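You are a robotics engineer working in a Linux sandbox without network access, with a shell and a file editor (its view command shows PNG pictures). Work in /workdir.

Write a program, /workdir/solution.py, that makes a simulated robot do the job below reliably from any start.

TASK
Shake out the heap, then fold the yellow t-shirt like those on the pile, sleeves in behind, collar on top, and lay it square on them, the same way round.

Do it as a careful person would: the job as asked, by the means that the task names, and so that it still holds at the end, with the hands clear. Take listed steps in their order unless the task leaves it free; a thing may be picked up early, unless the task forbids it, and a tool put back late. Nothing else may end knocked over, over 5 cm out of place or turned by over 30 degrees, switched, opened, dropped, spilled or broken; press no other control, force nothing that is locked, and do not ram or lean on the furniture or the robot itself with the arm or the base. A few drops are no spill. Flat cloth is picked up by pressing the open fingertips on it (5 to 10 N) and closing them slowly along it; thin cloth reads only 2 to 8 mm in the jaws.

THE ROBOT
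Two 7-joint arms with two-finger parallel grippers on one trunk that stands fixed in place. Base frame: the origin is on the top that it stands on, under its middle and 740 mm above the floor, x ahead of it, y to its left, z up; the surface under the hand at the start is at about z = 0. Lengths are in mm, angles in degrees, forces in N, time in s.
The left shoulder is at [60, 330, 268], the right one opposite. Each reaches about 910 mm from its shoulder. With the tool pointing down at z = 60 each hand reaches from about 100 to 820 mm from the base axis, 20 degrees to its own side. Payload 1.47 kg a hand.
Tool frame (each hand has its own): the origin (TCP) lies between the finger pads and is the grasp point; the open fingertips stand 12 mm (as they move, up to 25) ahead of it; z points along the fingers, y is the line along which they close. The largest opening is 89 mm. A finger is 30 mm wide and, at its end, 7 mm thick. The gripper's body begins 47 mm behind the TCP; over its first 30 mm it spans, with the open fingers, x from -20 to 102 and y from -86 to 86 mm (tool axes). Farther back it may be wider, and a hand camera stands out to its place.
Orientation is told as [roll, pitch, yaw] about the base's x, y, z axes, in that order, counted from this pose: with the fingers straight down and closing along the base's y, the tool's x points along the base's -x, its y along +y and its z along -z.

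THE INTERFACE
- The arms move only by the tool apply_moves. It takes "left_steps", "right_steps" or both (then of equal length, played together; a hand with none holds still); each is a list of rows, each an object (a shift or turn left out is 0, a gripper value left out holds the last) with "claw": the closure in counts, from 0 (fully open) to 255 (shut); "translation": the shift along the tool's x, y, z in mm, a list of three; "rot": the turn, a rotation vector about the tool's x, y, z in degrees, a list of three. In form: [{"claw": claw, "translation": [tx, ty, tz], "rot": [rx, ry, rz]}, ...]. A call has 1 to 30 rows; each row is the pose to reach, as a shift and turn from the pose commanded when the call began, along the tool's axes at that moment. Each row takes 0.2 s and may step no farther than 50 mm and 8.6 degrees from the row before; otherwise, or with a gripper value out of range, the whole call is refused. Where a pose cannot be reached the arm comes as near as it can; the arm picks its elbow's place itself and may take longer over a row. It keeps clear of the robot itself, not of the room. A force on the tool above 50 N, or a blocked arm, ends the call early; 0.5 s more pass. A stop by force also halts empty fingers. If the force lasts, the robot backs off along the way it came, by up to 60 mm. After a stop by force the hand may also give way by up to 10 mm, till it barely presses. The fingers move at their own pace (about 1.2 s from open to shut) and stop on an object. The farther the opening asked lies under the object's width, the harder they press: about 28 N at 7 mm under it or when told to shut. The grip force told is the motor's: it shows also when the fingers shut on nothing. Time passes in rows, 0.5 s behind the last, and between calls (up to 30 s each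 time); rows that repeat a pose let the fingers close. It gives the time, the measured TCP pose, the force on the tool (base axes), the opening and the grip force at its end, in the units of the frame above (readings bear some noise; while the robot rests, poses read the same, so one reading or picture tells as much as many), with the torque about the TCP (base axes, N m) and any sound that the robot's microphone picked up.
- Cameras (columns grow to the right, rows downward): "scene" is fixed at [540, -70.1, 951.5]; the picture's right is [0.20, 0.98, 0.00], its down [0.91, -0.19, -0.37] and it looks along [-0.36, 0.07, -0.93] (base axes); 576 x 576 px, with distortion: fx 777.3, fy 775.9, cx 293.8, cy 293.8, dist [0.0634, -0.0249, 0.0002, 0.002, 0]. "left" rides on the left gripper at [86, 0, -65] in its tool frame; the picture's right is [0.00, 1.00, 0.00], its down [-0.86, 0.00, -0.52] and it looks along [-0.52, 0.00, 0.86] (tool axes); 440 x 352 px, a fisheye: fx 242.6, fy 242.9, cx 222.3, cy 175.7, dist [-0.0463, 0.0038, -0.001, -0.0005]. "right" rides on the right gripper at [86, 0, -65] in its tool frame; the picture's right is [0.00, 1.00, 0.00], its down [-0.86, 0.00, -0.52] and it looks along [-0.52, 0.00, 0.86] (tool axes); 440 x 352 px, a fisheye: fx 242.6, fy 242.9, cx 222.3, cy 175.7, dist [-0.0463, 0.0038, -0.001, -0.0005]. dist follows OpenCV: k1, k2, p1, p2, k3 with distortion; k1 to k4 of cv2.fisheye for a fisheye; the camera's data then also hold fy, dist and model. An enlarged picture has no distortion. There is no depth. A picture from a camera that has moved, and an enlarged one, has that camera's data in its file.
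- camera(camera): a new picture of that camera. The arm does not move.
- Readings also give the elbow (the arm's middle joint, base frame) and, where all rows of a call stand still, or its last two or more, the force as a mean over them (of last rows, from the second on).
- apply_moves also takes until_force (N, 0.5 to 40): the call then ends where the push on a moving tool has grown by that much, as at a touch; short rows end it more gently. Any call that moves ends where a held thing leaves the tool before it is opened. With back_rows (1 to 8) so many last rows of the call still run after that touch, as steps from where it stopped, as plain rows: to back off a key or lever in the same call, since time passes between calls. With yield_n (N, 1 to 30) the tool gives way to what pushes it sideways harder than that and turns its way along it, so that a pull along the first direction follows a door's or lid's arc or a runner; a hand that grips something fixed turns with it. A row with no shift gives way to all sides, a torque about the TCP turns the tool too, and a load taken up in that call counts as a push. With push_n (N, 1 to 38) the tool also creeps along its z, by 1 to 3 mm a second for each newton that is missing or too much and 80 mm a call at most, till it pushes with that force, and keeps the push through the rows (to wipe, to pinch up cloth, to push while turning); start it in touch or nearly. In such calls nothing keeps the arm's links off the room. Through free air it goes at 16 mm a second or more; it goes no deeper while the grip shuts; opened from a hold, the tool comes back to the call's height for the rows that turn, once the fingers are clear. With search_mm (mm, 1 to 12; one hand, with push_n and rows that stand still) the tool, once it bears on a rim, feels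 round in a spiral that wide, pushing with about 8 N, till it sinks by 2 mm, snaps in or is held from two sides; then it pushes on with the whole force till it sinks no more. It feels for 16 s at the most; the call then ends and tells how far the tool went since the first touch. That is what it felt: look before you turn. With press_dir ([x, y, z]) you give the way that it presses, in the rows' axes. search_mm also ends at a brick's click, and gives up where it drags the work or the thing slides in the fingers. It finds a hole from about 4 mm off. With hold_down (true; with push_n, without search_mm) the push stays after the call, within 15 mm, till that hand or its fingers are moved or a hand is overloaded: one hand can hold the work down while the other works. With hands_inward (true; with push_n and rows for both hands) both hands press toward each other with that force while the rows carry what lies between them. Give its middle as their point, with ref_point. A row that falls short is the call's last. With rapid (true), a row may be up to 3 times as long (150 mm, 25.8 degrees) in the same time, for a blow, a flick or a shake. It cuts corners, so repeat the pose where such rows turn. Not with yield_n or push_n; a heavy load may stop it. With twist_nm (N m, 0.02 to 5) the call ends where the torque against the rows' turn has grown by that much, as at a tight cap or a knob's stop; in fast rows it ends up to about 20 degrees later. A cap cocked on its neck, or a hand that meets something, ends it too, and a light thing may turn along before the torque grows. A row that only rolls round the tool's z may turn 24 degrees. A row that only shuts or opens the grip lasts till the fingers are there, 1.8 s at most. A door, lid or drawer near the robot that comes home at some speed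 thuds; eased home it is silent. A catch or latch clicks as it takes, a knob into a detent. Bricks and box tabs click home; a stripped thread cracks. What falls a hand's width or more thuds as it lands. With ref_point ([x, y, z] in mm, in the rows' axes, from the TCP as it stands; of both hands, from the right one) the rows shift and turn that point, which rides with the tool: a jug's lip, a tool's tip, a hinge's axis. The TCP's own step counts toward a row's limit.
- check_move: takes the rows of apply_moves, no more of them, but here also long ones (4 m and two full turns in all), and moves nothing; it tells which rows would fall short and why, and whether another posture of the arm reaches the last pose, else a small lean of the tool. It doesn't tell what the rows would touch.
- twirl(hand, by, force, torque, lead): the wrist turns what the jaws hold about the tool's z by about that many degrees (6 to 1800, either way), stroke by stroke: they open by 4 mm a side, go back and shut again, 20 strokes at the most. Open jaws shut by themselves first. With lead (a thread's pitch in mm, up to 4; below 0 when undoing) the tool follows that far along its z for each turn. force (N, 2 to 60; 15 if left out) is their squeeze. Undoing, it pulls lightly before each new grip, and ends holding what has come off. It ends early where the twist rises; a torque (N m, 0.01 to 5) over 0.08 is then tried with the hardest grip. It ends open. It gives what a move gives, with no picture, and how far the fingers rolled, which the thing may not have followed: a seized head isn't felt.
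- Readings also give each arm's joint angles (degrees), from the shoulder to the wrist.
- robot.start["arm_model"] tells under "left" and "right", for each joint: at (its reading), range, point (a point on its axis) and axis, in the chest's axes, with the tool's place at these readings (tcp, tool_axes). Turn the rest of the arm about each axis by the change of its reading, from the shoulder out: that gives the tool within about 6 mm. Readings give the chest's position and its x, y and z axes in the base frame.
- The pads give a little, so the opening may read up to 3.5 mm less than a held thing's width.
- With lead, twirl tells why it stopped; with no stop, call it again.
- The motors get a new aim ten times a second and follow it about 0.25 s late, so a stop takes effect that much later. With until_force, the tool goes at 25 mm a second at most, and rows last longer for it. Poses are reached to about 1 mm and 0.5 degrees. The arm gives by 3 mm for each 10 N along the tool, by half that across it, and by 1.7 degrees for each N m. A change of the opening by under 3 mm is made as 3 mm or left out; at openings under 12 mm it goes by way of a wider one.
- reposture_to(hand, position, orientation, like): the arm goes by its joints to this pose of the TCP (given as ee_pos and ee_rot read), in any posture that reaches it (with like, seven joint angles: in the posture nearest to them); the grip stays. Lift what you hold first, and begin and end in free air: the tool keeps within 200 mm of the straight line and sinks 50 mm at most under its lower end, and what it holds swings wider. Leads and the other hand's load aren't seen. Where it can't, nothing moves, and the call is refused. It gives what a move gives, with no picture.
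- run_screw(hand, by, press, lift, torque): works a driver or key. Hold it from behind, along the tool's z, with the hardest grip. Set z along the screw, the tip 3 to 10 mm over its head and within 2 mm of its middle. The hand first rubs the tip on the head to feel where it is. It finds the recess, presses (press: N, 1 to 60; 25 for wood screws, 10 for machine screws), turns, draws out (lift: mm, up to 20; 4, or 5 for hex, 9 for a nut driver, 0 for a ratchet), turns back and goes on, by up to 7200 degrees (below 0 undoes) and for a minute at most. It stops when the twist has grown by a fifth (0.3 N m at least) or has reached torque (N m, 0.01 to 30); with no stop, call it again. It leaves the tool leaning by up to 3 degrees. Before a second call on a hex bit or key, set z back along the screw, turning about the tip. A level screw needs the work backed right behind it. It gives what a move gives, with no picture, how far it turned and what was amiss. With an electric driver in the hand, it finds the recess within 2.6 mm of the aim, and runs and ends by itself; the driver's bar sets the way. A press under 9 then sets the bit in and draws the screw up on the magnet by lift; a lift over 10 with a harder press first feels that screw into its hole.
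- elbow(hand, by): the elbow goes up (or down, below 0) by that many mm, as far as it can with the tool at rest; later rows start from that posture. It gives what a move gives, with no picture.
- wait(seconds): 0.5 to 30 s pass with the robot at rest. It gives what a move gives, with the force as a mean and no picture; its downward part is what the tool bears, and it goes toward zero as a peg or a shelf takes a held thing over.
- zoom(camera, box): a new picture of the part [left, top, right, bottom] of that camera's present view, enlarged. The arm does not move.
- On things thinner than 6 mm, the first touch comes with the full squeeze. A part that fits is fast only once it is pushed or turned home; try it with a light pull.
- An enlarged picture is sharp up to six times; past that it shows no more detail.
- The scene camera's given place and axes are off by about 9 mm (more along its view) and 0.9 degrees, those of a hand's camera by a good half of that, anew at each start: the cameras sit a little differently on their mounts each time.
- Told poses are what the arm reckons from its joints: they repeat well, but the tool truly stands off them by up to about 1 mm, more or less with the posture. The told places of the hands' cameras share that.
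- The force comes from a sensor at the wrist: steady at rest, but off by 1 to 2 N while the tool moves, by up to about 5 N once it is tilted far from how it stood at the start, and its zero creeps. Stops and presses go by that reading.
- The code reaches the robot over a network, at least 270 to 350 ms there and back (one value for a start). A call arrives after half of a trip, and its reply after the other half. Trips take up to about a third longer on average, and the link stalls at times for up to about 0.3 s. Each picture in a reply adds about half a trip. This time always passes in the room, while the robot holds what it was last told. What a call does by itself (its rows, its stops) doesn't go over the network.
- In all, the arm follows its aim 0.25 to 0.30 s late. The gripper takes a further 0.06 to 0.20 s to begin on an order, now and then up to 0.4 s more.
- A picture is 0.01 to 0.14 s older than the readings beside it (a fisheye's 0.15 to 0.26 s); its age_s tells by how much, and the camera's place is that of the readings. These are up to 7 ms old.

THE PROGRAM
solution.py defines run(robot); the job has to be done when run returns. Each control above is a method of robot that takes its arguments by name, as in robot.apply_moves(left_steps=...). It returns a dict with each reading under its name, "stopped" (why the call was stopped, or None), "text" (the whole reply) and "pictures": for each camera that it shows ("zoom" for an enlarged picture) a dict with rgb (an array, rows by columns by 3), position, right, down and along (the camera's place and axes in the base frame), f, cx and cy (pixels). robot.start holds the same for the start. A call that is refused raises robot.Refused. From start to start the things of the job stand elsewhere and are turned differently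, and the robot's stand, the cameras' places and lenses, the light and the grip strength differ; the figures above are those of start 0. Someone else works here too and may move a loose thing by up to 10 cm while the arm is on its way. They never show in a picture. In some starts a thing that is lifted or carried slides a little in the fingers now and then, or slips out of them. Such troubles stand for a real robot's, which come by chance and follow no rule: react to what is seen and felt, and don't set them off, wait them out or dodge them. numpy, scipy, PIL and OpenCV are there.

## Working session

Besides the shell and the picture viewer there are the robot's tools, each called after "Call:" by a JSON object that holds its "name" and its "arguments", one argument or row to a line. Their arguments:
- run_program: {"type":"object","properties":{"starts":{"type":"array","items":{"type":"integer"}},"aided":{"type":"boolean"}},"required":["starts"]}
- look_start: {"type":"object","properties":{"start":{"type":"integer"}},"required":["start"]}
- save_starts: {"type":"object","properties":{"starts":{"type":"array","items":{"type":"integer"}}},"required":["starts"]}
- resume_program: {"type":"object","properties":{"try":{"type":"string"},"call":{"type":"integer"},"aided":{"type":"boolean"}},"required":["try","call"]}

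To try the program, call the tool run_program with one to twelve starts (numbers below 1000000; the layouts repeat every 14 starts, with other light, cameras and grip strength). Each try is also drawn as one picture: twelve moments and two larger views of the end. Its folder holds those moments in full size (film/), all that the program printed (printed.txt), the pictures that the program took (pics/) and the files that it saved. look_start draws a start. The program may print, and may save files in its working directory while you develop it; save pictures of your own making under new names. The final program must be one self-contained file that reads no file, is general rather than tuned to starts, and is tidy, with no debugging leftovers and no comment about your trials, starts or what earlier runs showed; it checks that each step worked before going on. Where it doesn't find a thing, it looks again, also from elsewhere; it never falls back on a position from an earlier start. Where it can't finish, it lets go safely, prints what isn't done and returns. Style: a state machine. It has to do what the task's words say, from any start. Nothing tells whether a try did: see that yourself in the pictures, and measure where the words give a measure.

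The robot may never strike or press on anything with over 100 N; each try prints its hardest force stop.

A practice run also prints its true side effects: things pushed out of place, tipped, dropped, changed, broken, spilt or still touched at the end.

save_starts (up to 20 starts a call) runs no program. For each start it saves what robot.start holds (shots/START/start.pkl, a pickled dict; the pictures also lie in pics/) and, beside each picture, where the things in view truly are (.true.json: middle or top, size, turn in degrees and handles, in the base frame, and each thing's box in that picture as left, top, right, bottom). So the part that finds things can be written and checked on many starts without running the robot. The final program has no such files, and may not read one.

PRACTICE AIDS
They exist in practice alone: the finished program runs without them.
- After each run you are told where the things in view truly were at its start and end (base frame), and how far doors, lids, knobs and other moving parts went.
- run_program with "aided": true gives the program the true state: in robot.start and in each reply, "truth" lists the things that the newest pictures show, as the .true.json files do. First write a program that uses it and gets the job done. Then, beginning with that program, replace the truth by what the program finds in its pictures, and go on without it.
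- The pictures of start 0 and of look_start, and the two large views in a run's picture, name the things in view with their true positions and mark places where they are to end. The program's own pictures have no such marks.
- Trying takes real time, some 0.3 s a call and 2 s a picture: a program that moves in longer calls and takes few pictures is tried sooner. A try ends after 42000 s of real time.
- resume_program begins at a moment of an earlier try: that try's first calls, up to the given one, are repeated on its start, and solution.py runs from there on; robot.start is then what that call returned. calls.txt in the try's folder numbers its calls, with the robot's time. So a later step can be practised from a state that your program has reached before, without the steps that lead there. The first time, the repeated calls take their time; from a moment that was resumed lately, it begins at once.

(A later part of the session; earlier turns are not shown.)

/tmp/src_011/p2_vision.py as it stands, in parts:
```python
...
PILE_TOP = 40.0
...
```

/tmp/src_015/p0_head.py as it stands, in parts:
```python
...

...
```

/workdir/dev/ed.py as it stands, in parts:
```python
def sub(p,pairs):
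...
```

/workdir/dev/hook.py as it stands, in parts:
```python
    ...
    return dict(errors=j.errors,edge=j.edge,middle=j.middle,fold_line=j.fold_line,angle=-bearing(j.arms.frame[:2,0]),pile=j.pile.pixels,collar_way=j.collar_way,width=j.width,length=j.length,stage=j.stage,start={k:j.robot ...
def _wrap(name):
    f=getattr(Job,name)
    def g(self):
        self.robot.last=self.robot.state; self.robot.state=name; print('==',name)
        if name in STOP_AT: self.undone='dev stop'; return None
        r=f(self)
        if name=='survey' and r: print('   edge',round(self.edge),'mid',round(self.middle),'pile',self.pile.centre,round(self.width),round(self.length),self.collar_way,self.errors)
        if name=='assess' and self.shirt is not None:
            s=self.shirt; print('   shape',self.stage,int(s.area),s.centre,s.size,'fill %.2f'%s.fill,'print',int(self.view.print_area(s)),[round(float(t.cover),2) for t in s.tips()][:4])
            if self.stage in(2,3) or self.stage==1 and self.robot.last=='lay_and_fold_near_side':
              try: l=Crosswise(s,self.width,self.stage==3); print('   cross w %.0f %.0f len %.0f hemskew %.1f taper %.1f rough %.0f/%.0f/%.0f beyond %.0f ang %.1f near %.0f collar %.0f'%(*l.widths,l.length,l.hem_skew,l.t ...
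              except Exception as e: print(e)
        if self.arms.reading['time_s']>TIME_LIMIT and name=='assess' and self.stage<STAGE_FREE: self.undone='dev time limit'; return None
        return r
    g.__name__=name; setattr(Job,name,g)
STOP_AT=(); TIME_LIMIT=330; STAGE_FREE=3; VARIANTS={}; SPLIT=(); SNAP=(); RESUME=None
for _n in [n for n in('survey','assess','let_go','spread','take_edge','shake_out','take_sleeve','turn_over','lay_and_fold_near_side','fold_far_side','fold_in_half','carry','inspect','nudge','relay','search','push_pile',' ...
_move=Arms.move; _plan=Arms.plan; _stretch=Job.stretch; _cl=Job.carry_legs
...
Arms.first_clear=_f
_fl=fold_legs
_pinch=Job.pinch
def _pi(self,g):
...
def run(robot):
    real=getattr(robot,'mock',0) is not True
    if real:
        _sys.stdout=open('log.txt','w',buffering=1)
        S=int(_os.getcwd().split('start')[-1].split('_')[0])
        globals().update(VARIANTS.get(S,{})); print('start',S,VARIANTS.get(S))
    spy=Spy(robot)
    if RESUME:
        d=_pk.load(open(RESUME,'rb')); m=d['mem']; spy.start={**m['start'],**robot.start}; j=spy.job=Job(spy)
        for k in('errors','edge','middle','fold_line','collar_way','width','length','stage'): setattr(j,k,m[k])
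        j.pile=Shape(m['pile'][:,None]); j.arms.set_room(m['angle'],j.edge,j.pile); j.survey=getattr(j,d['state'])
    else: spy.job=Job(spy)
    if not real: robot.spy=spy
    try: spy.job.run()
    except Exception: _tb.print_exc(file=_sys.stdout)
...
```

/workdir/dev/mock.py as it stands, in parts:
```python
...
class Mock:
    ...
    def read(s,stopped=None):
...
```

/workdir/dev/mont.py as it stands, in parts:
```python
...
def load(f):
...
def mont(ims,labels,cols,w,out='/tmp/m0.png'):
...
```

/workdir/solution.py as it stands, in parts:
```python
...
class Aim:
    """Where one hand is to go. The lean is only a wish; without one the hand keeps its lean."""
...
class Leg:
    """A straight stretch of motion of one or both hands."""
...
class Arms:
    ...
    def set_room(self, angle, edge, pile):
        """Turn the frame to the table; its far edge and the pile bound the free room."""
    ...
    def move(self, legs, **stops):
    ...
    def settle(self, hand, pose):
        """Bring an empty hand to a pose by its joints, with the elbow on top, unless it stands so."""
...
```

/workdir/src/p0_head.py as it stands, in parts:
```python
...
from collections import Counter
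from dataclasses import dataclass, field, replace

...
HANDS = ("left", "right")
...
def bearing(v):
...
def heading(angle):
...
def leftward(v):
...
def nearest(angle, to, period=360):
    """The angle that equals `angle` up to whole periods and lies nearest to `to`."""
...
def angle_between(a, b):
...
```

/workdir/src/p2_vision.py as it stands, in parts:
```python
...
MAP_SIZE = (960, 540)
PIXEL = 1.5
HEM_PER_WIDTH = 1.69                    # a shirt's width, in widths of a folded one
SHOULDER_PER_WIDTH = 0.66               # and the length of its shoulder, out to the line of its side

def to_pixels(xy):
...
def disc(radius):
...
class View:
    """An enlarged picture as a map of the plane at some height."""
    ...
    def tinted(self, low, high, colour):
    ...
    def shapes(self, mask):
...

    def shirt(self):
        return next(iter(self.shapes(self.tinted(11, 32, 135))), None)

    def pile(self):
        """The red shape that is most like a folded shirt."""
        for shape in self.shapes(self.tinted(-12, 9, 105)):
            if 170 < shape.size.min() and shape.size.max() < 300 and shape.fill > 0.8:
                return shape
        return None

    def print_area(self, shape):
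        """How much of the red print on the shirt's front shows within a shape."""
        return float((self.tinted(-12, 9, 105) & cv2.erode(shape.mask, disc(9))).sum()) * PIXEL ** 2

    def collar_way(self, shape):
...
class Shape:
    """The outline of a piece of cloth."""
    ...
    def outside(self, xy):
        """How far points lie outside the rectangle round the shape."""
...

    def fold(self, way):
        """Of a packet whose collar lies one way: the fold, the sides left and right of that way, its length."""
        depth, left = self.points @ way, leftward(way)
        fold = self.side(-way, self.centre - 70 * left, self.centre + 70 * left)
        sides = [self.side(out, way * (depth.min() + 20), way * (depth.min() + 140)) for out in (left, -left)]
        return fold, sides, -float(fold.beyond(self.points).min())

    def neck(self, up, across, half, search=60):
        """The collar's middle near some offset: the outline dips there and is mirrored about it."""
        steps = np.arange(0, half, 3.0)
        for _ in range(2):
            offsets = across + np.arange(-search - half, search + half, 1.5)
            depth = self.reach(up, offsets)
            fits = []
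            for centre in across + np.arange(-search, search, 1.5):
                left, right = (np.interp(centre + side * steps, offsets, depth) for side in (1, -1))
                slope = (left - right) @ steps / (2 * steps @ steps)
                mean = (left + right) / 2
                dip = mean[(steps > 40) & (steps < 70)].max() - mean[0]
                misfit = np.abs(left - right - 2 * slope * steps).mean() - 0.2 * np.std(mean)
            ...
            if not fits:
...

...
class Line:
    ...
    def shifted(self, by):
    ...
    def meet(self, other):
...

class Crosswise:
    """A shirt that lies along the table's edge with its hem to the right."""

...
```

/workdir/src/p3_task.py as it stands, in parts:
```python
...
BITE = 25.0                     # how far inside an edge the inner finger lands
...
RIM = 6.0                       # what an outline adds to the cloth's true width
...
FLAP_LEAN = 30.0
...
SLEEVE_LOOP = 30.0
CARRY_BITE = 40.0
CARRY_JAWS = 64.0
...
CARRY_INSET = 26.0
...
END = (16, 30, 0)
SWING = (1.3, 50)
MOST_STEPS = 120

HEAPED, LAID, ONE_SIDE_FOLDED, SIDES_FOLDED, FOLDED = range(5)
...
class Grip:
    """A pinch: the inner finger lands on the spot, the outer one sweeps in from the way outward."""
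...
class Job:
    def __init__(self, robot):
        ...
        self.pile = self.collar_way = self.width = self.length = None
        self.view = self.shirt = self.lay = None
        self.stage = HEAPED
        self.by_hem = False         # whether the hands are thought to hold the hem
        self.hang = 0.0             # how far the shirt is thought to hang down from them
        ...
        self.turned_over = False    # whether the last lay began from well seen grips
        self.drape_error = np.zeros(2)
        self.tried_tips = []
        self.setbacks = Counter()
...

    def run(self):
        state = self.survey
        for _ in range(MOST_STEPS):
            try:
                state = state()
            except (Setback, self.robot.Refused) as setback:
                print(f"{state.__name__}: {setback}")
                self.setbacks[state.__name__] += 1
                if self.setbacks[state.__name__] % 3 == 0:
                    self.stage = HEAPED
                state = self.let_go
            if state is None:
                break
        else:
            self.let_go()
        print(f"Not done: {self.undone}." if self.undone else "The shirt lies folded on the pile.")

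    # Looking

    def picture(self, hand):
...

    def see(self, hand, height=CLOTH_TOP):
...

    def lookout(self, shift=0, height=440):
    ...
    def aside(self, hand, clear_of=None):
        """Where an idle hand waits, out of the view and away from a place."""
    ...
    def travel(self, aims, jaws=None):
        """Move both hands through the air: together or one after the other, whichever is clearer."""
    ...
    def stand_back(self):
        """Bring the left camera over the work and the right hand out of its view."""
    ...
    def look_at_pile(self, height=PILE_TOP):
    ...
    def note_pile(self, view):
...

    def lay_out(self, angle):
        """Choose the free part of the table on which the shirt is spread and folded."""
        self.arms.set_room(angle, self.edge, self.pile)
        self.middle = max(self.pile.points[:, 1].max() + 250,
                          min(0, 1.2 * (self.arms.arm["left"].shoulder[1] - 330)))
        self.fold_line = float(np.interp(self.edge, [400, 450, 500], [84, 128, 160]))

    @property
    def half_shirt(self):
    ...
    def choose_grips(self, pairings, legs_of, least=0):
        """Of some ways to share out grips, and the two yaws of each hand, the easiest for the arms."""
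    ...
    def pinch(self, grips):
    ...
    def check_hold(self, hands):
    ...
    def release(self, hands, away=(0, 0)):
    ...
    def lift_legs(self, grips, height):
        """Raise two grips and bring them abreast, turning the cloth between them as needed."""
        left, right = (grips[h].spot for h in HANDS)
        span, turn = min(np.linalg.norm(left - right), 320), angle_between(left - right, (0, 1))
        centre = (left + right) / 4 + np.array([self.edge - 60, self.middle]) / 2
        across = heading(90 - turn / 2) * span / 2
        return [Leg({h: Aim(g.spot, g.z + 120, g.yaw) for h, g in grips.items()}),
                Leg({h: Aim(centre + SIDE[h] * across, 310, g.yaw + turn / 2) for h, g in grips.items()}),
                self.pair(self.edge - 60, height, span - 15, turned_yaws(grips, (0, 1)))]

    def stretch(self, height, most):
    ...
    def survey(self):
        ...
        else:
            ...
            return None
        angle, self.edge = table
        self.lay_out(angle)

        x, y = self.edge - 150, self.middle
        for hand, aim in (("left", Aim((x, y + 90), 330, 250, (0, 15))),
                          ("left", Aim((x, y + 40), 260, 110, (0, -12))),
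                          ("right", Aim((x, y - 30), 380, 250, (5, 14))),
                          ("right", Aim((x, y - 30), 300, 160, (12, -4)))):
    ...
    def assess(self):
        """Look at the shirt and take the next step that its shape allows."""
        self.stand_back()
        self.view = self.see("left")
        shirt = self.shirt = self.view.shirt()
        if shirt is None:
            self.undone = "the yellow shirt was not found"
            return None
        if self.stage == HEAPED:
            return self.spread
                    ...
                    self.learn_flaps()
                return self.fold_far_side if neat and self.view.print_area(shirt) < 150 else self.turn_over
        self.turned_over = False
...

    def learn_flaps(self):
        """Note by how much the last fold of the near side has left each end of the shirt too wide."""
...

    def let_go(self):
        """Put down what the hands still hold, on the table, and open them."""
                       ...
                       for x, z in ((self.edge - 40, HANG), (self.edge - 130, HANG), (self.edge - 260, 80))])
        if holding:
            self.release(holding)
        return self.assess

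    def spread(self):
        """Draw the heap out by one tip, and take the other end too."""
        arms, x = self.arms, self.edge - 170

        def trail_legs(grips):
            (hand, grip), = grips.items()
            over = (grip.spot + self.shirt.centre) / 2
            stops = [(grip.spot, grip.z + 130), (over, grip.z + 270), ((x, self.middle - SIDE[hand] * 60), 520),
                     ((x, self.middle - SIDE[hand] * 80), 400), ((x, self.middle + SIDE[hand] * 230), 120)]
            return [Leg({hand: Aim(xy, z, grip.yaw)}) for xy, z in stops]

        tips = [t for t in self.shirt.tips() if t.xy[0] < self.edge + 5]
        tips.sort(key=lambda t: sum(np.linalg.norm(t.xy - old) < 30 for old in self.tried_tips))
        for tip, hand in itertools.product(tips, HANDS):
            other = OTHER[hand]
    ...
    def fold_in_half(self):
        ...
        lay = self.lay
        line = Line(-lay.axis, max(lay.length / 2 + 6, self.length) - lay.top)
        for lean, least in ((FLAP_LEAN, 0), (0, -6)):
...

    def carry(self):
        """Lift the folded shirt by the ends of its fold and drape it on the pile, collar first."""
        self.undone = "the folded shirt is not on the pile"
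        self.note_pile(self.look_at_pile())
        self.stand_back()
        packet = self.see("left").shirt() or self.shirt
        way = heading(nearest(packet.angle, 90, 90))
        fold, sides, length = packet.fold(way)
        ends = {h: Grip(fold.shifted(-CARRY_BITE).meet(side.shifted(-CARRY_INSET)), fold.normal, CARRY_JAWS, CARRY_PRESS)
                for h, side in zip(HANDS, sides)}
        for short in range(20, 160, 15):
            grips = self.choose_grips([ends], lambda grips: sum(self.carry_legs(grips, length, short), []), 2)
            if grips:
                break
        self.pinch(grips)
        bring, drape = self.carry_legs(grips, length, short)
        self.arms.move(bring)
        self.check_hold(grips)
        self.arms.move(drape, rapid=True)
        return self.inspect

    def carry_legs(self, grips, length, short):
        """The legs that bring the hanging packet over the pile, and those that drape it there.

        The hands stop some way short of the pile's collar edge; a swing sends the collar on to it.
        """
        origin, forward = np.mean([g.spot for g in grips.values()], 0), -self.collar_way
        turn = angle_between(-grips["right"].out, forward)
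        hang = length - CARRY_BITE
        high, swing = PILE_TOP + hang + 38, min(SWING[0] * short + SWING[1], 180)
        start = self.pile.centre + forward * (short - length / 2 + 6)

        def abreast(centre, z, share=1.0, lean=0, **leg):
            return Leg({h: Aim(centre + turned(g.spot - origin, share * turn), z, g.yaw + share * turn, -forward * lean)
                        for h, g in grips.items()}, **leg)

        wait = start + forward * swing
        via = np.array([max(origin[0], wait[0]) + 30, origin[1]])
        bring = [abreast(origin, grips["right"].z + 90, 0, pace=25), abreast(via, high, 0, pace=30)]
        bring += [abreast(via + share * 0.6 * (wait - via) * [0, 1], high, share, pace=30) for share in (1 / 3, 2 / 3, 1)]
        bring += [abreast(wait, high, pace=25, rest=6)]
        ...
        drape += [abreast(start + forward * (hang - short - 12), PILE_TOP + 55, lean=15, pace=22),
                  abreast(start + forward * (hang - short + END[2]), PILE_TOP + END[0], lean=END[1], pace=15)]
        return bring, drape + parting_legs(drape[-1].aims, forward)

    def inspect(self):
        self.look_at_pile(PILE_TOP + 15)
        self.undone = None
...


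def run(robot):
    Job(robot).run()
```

```bash
cd /workdir; D=$(ls -d runs/0* | tail -1); grep -E 'grips|own|o[0-9]\.[0-9]|short|!!|\?\?|Error' $D/log.txt | cut -c1-150; K=4 python3 dev/snaps.py $D
```

```text
   grips {'l': ([169.0, 31.0], 183), 'r': ([300.0, 38.0], 183)} 
   #7 t=281.1 [62] apply l [168, 26, 33] F[1, -4, 17] o7.7 r [307, 43, 33] F[0, -2, 15] o6.4  
      own [[250, 229, 12], [169, 223, 16], [165, 161, 4], [274, 161, 21]] [218.0, 243.0, 2.0]
   #9 t=284.2 [115] apply l [181, 34, 201] F[1, 0, -1] o5.9 r [320, 41, 199] F[0, 0, 0] o5.9  
      own [[284, 126, 5], [204, 128, 8], [196, 65, 22], [302, 75, 46]] [253.0, 137.0, 2.0]
   #11 t=287.5 [161] apply l [214, 12, 338] F[0, 0, -1] o5.3 r [348, -10, 337] F[0, 0, 0] o4.8  
      own [[364, 1, 99], [206, 32, 107], [225, -6, 143], [345, 2, 148]] [293.0, -17.0, 71.0]
   #13 t=290.4 [202] apply l [241, -78, 338] F[0, 0, -1] o4.8 r [326, -186, 337] F[0, 0, 0] o4.8  
      own [[347, -185, 98], [247, -48, 107], [242, -94, 139], [333, -172, 141]] [289.0, -148.0, 70.0]
   #15 t=293.4 [238] apply l [278, -196, 338] F[0, -1, -1] o4.8 r [287, -338, 337] F[0, 1, 0] o4.4  
      own [[292, -350, 95], [303, -178, 108], [269, -213, 139], [291, -333, 138]] [267.0, -286.0, 71.0]
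   #17 t=297.0 [274] apply l [254, -359, 338] F[0, -2, -1] o4.8 r [263, -500, 336] F[0, 1, 0] o4.4  
      own [[278, -532, 96], [280, -348, 110], [240, -376, 143], [270, -512, 135]] [245.0, -447.0, 74.0]
   #19 t=300.4 [309] apply l [254, -359, 339] F[0, -2, -1] o4.8 r [263, -500, 336] F[0, 1, 0] o4.4  
      own [[277, -533, 96], [279, -349, 110], [239, -377, 143], [269, -513, 135]] [244.0, -448.0, 73.0]
   short 20
019_start135 {'corners': [[409.0, -346.0, 64.0], [158.0, -360.0, 54.0], [165.0, -541.0, 51.0], [408.0, -533.0, 57.0]], 'top_z': 78.0, 'own_corners': [[200.0, -543.0, 46.0], [222.0, -341.0, 52.0], [220.0, -372.0, 56.0], [224.0, -515.0, 49.0]], 'neck': [160.0, -450.0, 42.0]} [279.0, -434.0, 31.0]
```

View /tmp/m1.png

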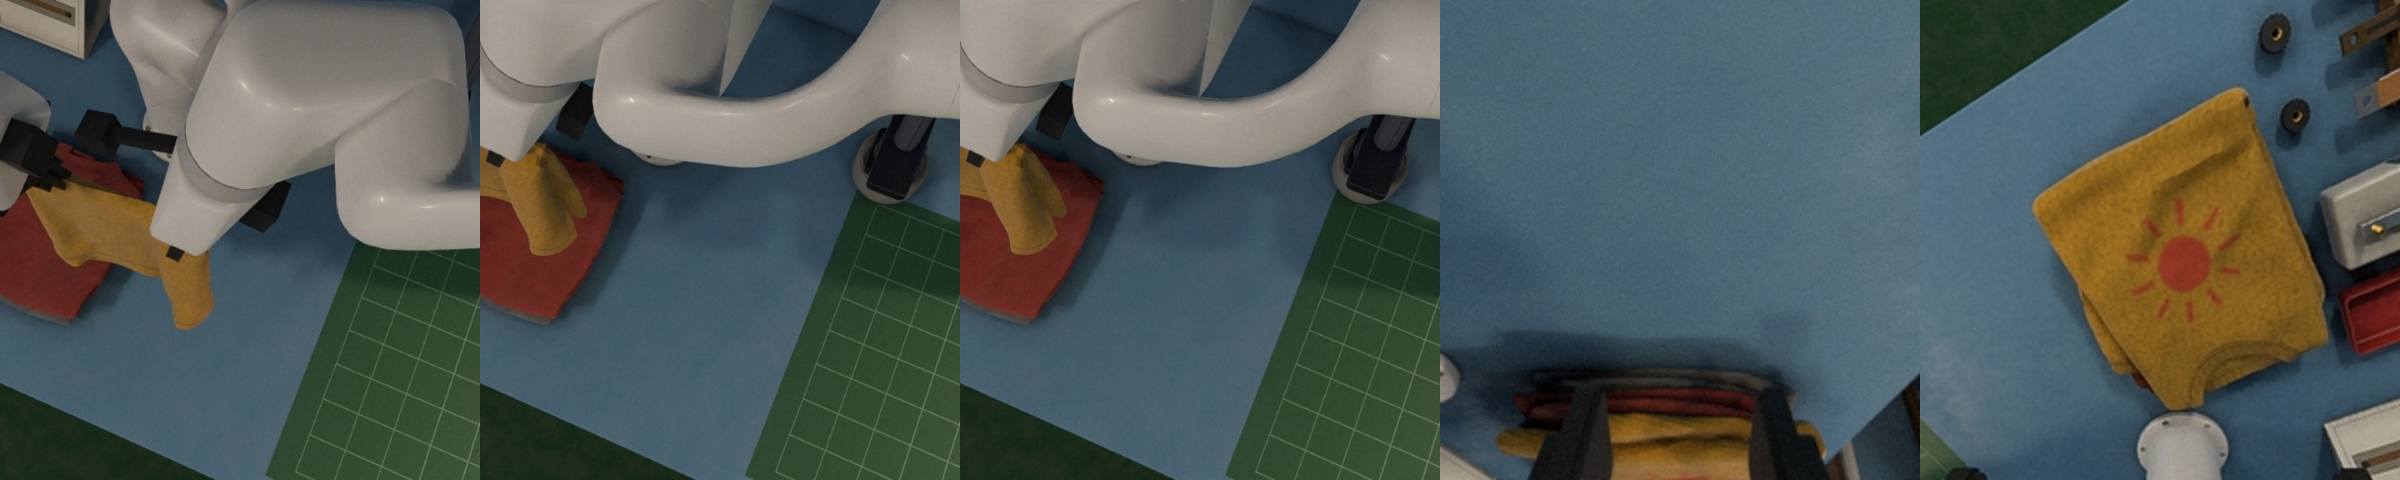

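```bash
cd /workdir && python3 - <<'E'
import sys; sys.path.insert(0,'dev')
from ed import sub
sub('p2_vision.py',[
("""    def shirt(self):
        return next(iter(self.shapes(self.tinted(11, 32, 135))), None)
""","""    def shirt(self):
        return next(iter(self.shapes(self.tinted(*YELLOW))), None)
"""),
("for shape in self.shapes(self.tinted(-12, 9, 105)):","for shape in self.shapes(self.tinted(*RED)):"),
("""        return float((self.tinted(-12, 9, 105) & cv2.erode(shape.mask, disc(9))).sum()) * PIXEL ** 2
""","""        return float((self.tinted(*RED) & cv2.erode(shape.mask, disc(9))).sum()) * PIXEL ** 2

    def pile_beside(self, shape):
        \"\"\"How far the pile shows beside a shape that lies on it.\"\"\"
        both = self.shapes(self.tinted(*RED) | cv2.dilate(shape.mask, disc(3)))
        return shape.outside(min(both, key=lambda s: s.outside(shape.centre)).points).max()
"""),
("PIXEL = 1.5\n","PIXEL = 1.5\nYELLOW, RED = (11, 32, 135), (-12, 9, 105)      # ranges of hue, and the least saturation\n"),
(("    def fold(self, way):","    def neck(self"),""),
("""class Crosswise:""",'''class Packet:
    """A shirt that is folded in half, with its collar about some way."""

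    def __init__(self, shape, way):
        self.way = heading(nearest(shape.angle, bearing(way), 90))
        depth, left = shape.points @ self.way, leftward(self.way)
        self.fold = shape.side(-self.way, shape.centre - 70 * left, shape.centre + 70 * left)
        start, middle, end = (self.way * at for at in (depth.min() + 20, depth.min() + 140, depth.max() - 65))
        self.sides = [shape.side(out, start, middle) for out in (left, -left)]      # left and right of that way
        self.rough = max(self.fold.rough, *(shape.side(out, start, end).rough for out in (left, -left)))
        self.length, self.width = np.ptp(depth), np.ptp(shape.points @ left)


class Crosswise:''')])
sub('p3_task.py',[
(("CARRY_BITE = 40.0","MOST_STEPS"),"CARRY_INSET = 38.0              # how far inside its sides the folded shirt is held\nDROP = ((0, 35), (35, 85), (100, 125))\nSWING = (1.3, 50)\nMOST_DRAPES = 5\n"),
("        self.drape_error = np.zeros(2)\n","        self.drape_error = np.zeros(2)      # how far from its aim a draped shirt comes to lie\n        self.drapes = 0\n"),
(("    def run(self):","    # Looking"),'''    def run(self):
        state = self.survey
        for _ in range(MOST_STEPS):
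            if state is None:
                break
            try:
                state = state()
            except (Setback, ValueError, self.robot.Refused) as setback:
                print(f"{state.__name__}: {str(setback).splitlines()[0]}")
                self.setbacks[state.__name__] += 1
                if self.setbacks[state.__name__] % 3 == 0:
                    self.stage = HEAPED
                state = self.break_free if state == self.let_go else self.let_go
        else:
            with suppress(Setback, self.robot.Refused):
                self.let_go()
        print(f"Not done: {self.undone}." if self.undone else "The shirt lies folded on the pile.")

'''),
("""    def lay_out(self, angle):
        \"\"\"Choose the free part of the table on which the shirt is spread and folded.\"\"\"
        self.arms.set_room(angle, self.edge, self.pile)
""","""    def lay_out(self):
        \"\"\"Choose the free part of the table on which the shirt is spread and folded.\"\"\"
"""),
("""        angle, self.edge = table
        self.lay_out(angle)
""","""        self.edge = table[1]
        self.lay_out()
"""),
("""        self.lay_out(angle)
        self.note_pile(self.look_at_pile())
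        self.lay_out(angle)
        self.undone = "the shirt is not shaken out and folded"
        return self.assess
""","""        arms.set_room(angle, self.edge, self.pile)
        self.note_pile(self.look_at_pile())
        self.lay_out()
        self.surveyed = True
        return self.assess
"""),
("        self.stage = HEAPED\n        self.by_hem","        self.surveyed = False\n        self.stage = HEAPED\n        self.by_hem"),
("""        self.stand_back()
        self.view = self.see("left")
        shirt = self.shirt = self.view.shirt()
        if shirt is None:
            self.undone = "the yellow shirt was not found"
            return None
""","""        self.undone = "the shirt is not folded and laid on the pile"
        self.stand_back()
        view = self.see("left")
        shirt = self.shirt = view.shirt()
        if shirt is None:
            return self.search
"""),
("neat and self.view.print_area(shirt) < 150","neat and view.print_area(shirt) < 150"),
("self.view = self.shirt = self.lay = None","self.shirt = self.lay = None"),
("""    def learn_flaps(self):""",'''    def search(self):
        """Look for the shirt on and round the pile, and then on the left."""
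        self.stage = HEAPED
        self.shirt = self.look_at_pile(PILE_TOP / 2).shirt()
        if self.shirt is None:
            self.travel({"left": replace(self.aside("left"), z=440), "right": self.lookout(-60)})
            self.shirt = self.see("left").shirt() or self.see("right").shirt()
        if self.shirt is None:
            self.undone = "the yellow shirt was not found"
            return None
        return self.spread

    def learn_flaps(self):'''),
("""        if holding:
            self.release(holding)
        return self.assess
""",'''        if holding:
            self.release(holding)
        return self.assess if self.surveyed else self.survey

    def break_free(self):
        """Open the hands where they are, and bring each one aside by whatever way is clear."""
        arms = self.arms
        self.stage = HEAPED
        arms.move([Leg(jaws={hand: 45 for hand in HANDS}, rest=2)])
        for hand in HANDS:
            pose = arms.pose[hand]
            with suppress(Setback):
                arms.move([Leg({hand: Aim(pose[:2], max(pose[2], 200), pose[5])})])
        for hand in 2 * HANDS if self.surveyed else ():
            aim = self.aside(hand)
            arms.settle(hand, np.r_[aim.xy, aim.z, 0, 0, aim.yaw])
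        return self.let_go
'''),
("max(lay.length / 2 + 6, self.length) - lay.top)","max(lay.length / 2, self.length) - 9 - lay.top)"),
(("    def carry(self):","    def carry_legs(self"),'''    def carry(self):
        """Bring the folded shirt from the table onto the pile."""
        self.undone = "the folded shirt is not on the pile"
        self.note_pile(self.look_at_pile())
        self.stand_back()
        self.drape(Packet(self.see("left").shirt() or self.shirt, (0, 1)), 0)
        return self.inspect

    def lay_again(self):
        """Lift the shirt that lies askew on the pile, and drape it once more."""
        self.stand_back()
        self.drape(Packet(self.shirt, self.collar_way), PILE_TOP)
        return self.inspect

    def inspect(self):
        """Check the shirt on the pile; it is laid again if it lies off, and folded anew if it is not neat."""
        view = self.look_at_pile(PILE_TOP + 12)
        shirt = self.shirt = view.shirt()
        self.stage = HEAPED
        self.drapes += 1
        if shirt is None:
            return self.assess
        packet, axes = Packet(shirt, self.collar_way), np.array([self.collar_way, leftward(self.collar_way)])
        size = np.array([self.length, self.width]) + RIM
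        spread = (shirt.points - self.pile.centre) @ axes.T
        edges = np.array([spread.min(0) + size / 2, spread.max(0) - size / 2])
        neat = (np.abs(size - (packet.length, packet.width)).max() < 22 and packet.rough < 12
                and shirt.fill > 0.84 and view.print_area(shirt) > 600)
        square = np.abs(edges).max() < 20 and abs(angle_between(packet.way, self.collar_way)) < 7
        if neat and square and view.pile_beside(shirt) < 25:
            self.undone = None
            return None
        self.undone = f"the shirt on the pile is not {'square on it' if neat else 'neat'}"
        if self.drapes == MOST_DRAPES:
            return None
        if neat and not square:
            self.drape_error += 0.7 * edges.mean(0) @ axes
            return self.lay_again
        return self.spread

    def drape(self, packet, height):
        """Lift a folded shirt by the ends of its fold and drape it on the pile, collar first."""
        ends = [Grip(packet.fold.shifted(-BITE).meet(side.shifted(-CARRY_INSET)), packet.fold.normal, 44, height + 1)
                for side in packet.sides]
        ends = dict(zip(HANDS, ends[::-1] if height else ends))
        for short in range(20, 160, 15):
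            grips = self.choose_grips([ends], lambda grips: sum(self.carry_legs(grips, packet.length, short), []), 2)
            if grips:
                break
        self.pinch(grips)
        bring, lay = self.carry_legs(grips, packet.length, short)
        self.stage = HEAPED
        self.arms.move(bring)
        self.check_hold(HANDS)
        self.arms.move(lay, rapid=True)

'''),
(("        origin, forward = np.mean(","        def abreast"),'''        left, right = (grips[h].spot for h in HANDS)
        origin, forward = (left + right) / 2, -self.collar_way
        turn = angle_between(left - right, leftward(forward))
        hang = length - BITE
        high, swing = PILE_TOP + hang + 38, min(SWING[0] * short + SWING[1], 180)
        start = self.pile.centre - self.drape_error + forward * (short - length / 2)

'''),
("""hang - short + END[2]), PILE_TOP + END[0], lean=END[1], pace=15)]""","""hang - short), PILE_TOP + 16, lean=FLAP_LEAN, pace=15)]"""),
(("    def inspect(self):\n        self.look_at_pile(PILE_TOP + 15)","def run(robot)"),"\n"),
])
sub('p0_head.py',[("from dataclasses","from contextlib import suppress\nfrom dataclasses")])
sub('/workdir/dev/hook.py',[("int(self.view.print_area(s))","int(self._v.print_area(s))"),("'nudge','relay','search','push_pile','return_pile','tuck'","'lay_again','search','break_free'"),
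("_fl=fold_legs\n","_see=Job.see\ndef _s(self,*a): self._v=_see(self,*a); return self._v\nJob.see=_s\n"),
("j.pile=Shape(m['pile'][:,None]);","j.surveyed=True; j.pile=Shape(m['pile'][:,None]);"),
("        if self.arms.reading['time_s']>TIME_LIMIT","        if name=='inspect' and self.shirt is not None: print('   insp',insp(self.shirt,self._v,self.pile,self.collar_way,self.length,self.width),r and r.__name__)\n        if name=='inspect' and r and r.__name__=='spread' and not REDO: self.undone='dev no redo'; return None\n        if self.arms.reading['time_s']>TIME_LIMIT"),
("STOP_AT=();","REDO=False; STOP_AT=();"),
("def _wrap(name):","""def insp(s,v,pile,w,L,W):
    p=Packet(s,w); ax=np.array([w,leftward(w)]); size=np.array([L,W])+6; sp=(s.points-pile.centre)@ax.T
    return 'size %.0f %.0f rough %.0f fill %.2f print %.0f edges fold %.0f collar %.0f sides %.0f %.0f ang %.1f red %.0f'%(p.length,p.width,p.rough,s.fill,v.print_area(s),sp[:,0].min()+size[0]/2,sp[:,0].max()-size[0]/2,sp[:,1].min()+size[1]/2,sp[:,1].max()-size[1]/2,angle_between(p.way,w),v.pile_beside(s))
def _wrap(name):""")])
E
./build.sh dev; cat > dev/insp.py <<'E'
"python3 dev/insp.py files : inspect numbers and top-down maps"
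import sys,pickle
exec(open('/workdir/solution.py').read()); sys.path.insert(0,'/workdir/dev'); from mont import mont
ims=[]
for f in sys.argv[1:]:
    d=pickle.load(open(f,'rb')); m=d['mem']; v=View(d['pic'],d['frame'],52); s=v.shirt(); pile=Shape(m['pile'][:,None]); T=d['truth'].get('yellow t-shirt'); P=d['truth'].get('folded red t-shirt')
    print(f[5:17],insp(s,v,pile,m['collar_way'],m['length'],m['width']),'top',T and T['top_z']); im=v.rgb.copy(); ip=lambda x:tuple(np.round(to_pixels(x)).astype(int).tolist())
    if P:
        c=(d['frame']@P['centre'])[:2]; w=(d['frame']@np.r_[heading(P['yaw']),0])[:2]
        cv2.polylines(im,[np.array([ip(c+a*107.5*w+b*122*leftward(w)) for a,b in((1,1),(1,-1),(-1,-1),(-1,1))])],True,(255,255,255),1)
    if T:
        for k,c in enumerate(T['own_corners']): cv2.circle(im,ip((d['frame']@c)[:2]),2,[(255,0,0),(255,0,255),(0,255,255),(0,0,255)][k],-1)
        cv2.circle(im,ip((d['frame']@T['neck'])[:2]),2,(255,255,255),-1)
    x,y=ip(pile.centre); ims.append(im[y-115:y+115,x-105:x+105])
mont(ims,[f[5:17] for f in sys.argv[1:]],min(6,len(ims)),330)
E
python3 dev/insp.py runs/01[6-9]*/v*inspect.pkl; H=4 N=19 dev/m.sh 7,4,0 8,11
```

```text
016_start128 size 245 201 rough 7 fill 0.90 print 1897 edges fold 2 collar 6 sides 9 -6 ang -1.9 red 3 top 85.0
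016_start135 size 251 213 rough 6 fill 0.89 print 1730 edges fold -6 collar 2 sides 10 6 ang -0.2 red 3 top 83.0
017_start135 size 264 216 rough 34 fill 0.81 print 752 edges fold -4 collar 17 sides -8 -9 ang 0.4 red 3 top 96.0
018_start135 size 262 241 rough 27 fill 0.83 print 1773 edges fold -11 collar 8 sides -17 7 ang 1.6 red 3 top 74.0
019_start135 size 263 227 rough 18 fill 0.86 print 1791 edges fold -10 collar 11 sides -1 10 ang -1.8 red 3 top 78.0
7 cpu 60 sim 231 survey spread shake_out take_edge shake_out take_slee lay_and_f turn_over lay_and_f fold_far_ fold_in_h carry short 50 inspect let_go | Not done: the folded shirt is not on the pile.
4 cpu 42 sim 221 survey spread shake_out take_edge shake_out take_slee lay_and_f turn_over lay_and_f fold_far_ fold_in_h carry short 20 inspect let_go | Not done: the folded shirt is not on the pile.
0 cpu 25 sim 219 survey spread shake_out take_edge shake_out take_slee lay_and_f turn_over lay_and_f fold_far_ fold_in_h let_go take_edge let_go | Not done: the shirt is not folded and laid on the pile.
8 cpu 47 sim 228 survey spread shake_out take_edge shake_out take_slee lay_and_f turn_over lay_and_f fold_far_ fold_in_h carry short 20 inspect let_go | Not done: the folded shirt is not on the pile.
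11 cpu 47 sim 225 survey spread shake_out take_edge shake_out take_slee lay_and_f turn_over lay_and_f fold_far_ fold_in_h carry short 20 inspect let_go | Not done: the folded shirt is not on the pile.
L7
   ?? best between -2 (12,2) leg 18 L[96, -513, 212, -14, -37, 98] R[114, -644, 212, 8, -8, 98]
   ?? best between -1 (18,2) leg 14 L[177, -424, 298, 20, -29, -82] R[195, -555, 298, 0, 8, 278]
   ?? best between 21 (12,2) leg 19 L[175, -502, 172, -26, -44, 98] R[194, -633, 172, 0, 0, 98]
   ?? best between -23 (18,3) leg 15 L[124, -509, 298, 3, -45, -82] R[142, -640, 298, -16, -24, 278]
L4
   ?? best left own 7 (18,1) leg 12 L[189, 277, 34, -35, -19, 0] R[342, 277, 34, -20, 3, 180]
   ?? best between -8 (1,18) leg 12 L[342, 277, 34, 8, -46, 180] R[189, 277, 34, -24, -6, 360]
L0
   ?? best between -14 (20,17) leg 0 L[276, -256, 193, -24, -24, 112] R[190, -282, 140, -16, 0, 180]
   ?? best between -9 (21,17) leg 0 L[276, -256, 193, -8, -32, 247] R[190, -282, 140, -16, 0, 180]
   ?? best padded 7 (20,11) leg 0 L[256, -206, 275, -8, -32, 135] R[145, -282, 118, -24, 0, 180]
   ?? best between -29 (21,18) leg 0 L[297, -305, 110, 0, -32, 269] R[145, -282, 118, -24, 0, 180]
L8
   ?? best between -6 (20,1) leg 0 L[165, -309, 110, -9, -39, 78] R[424, -637, 330, 0, 0, 180]
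   ?? best between -6 (21,1) leg 0 L[165, -309, 110, -9, -39, 258] R[424, -637, 330, 0, 0, 180]
L11
```

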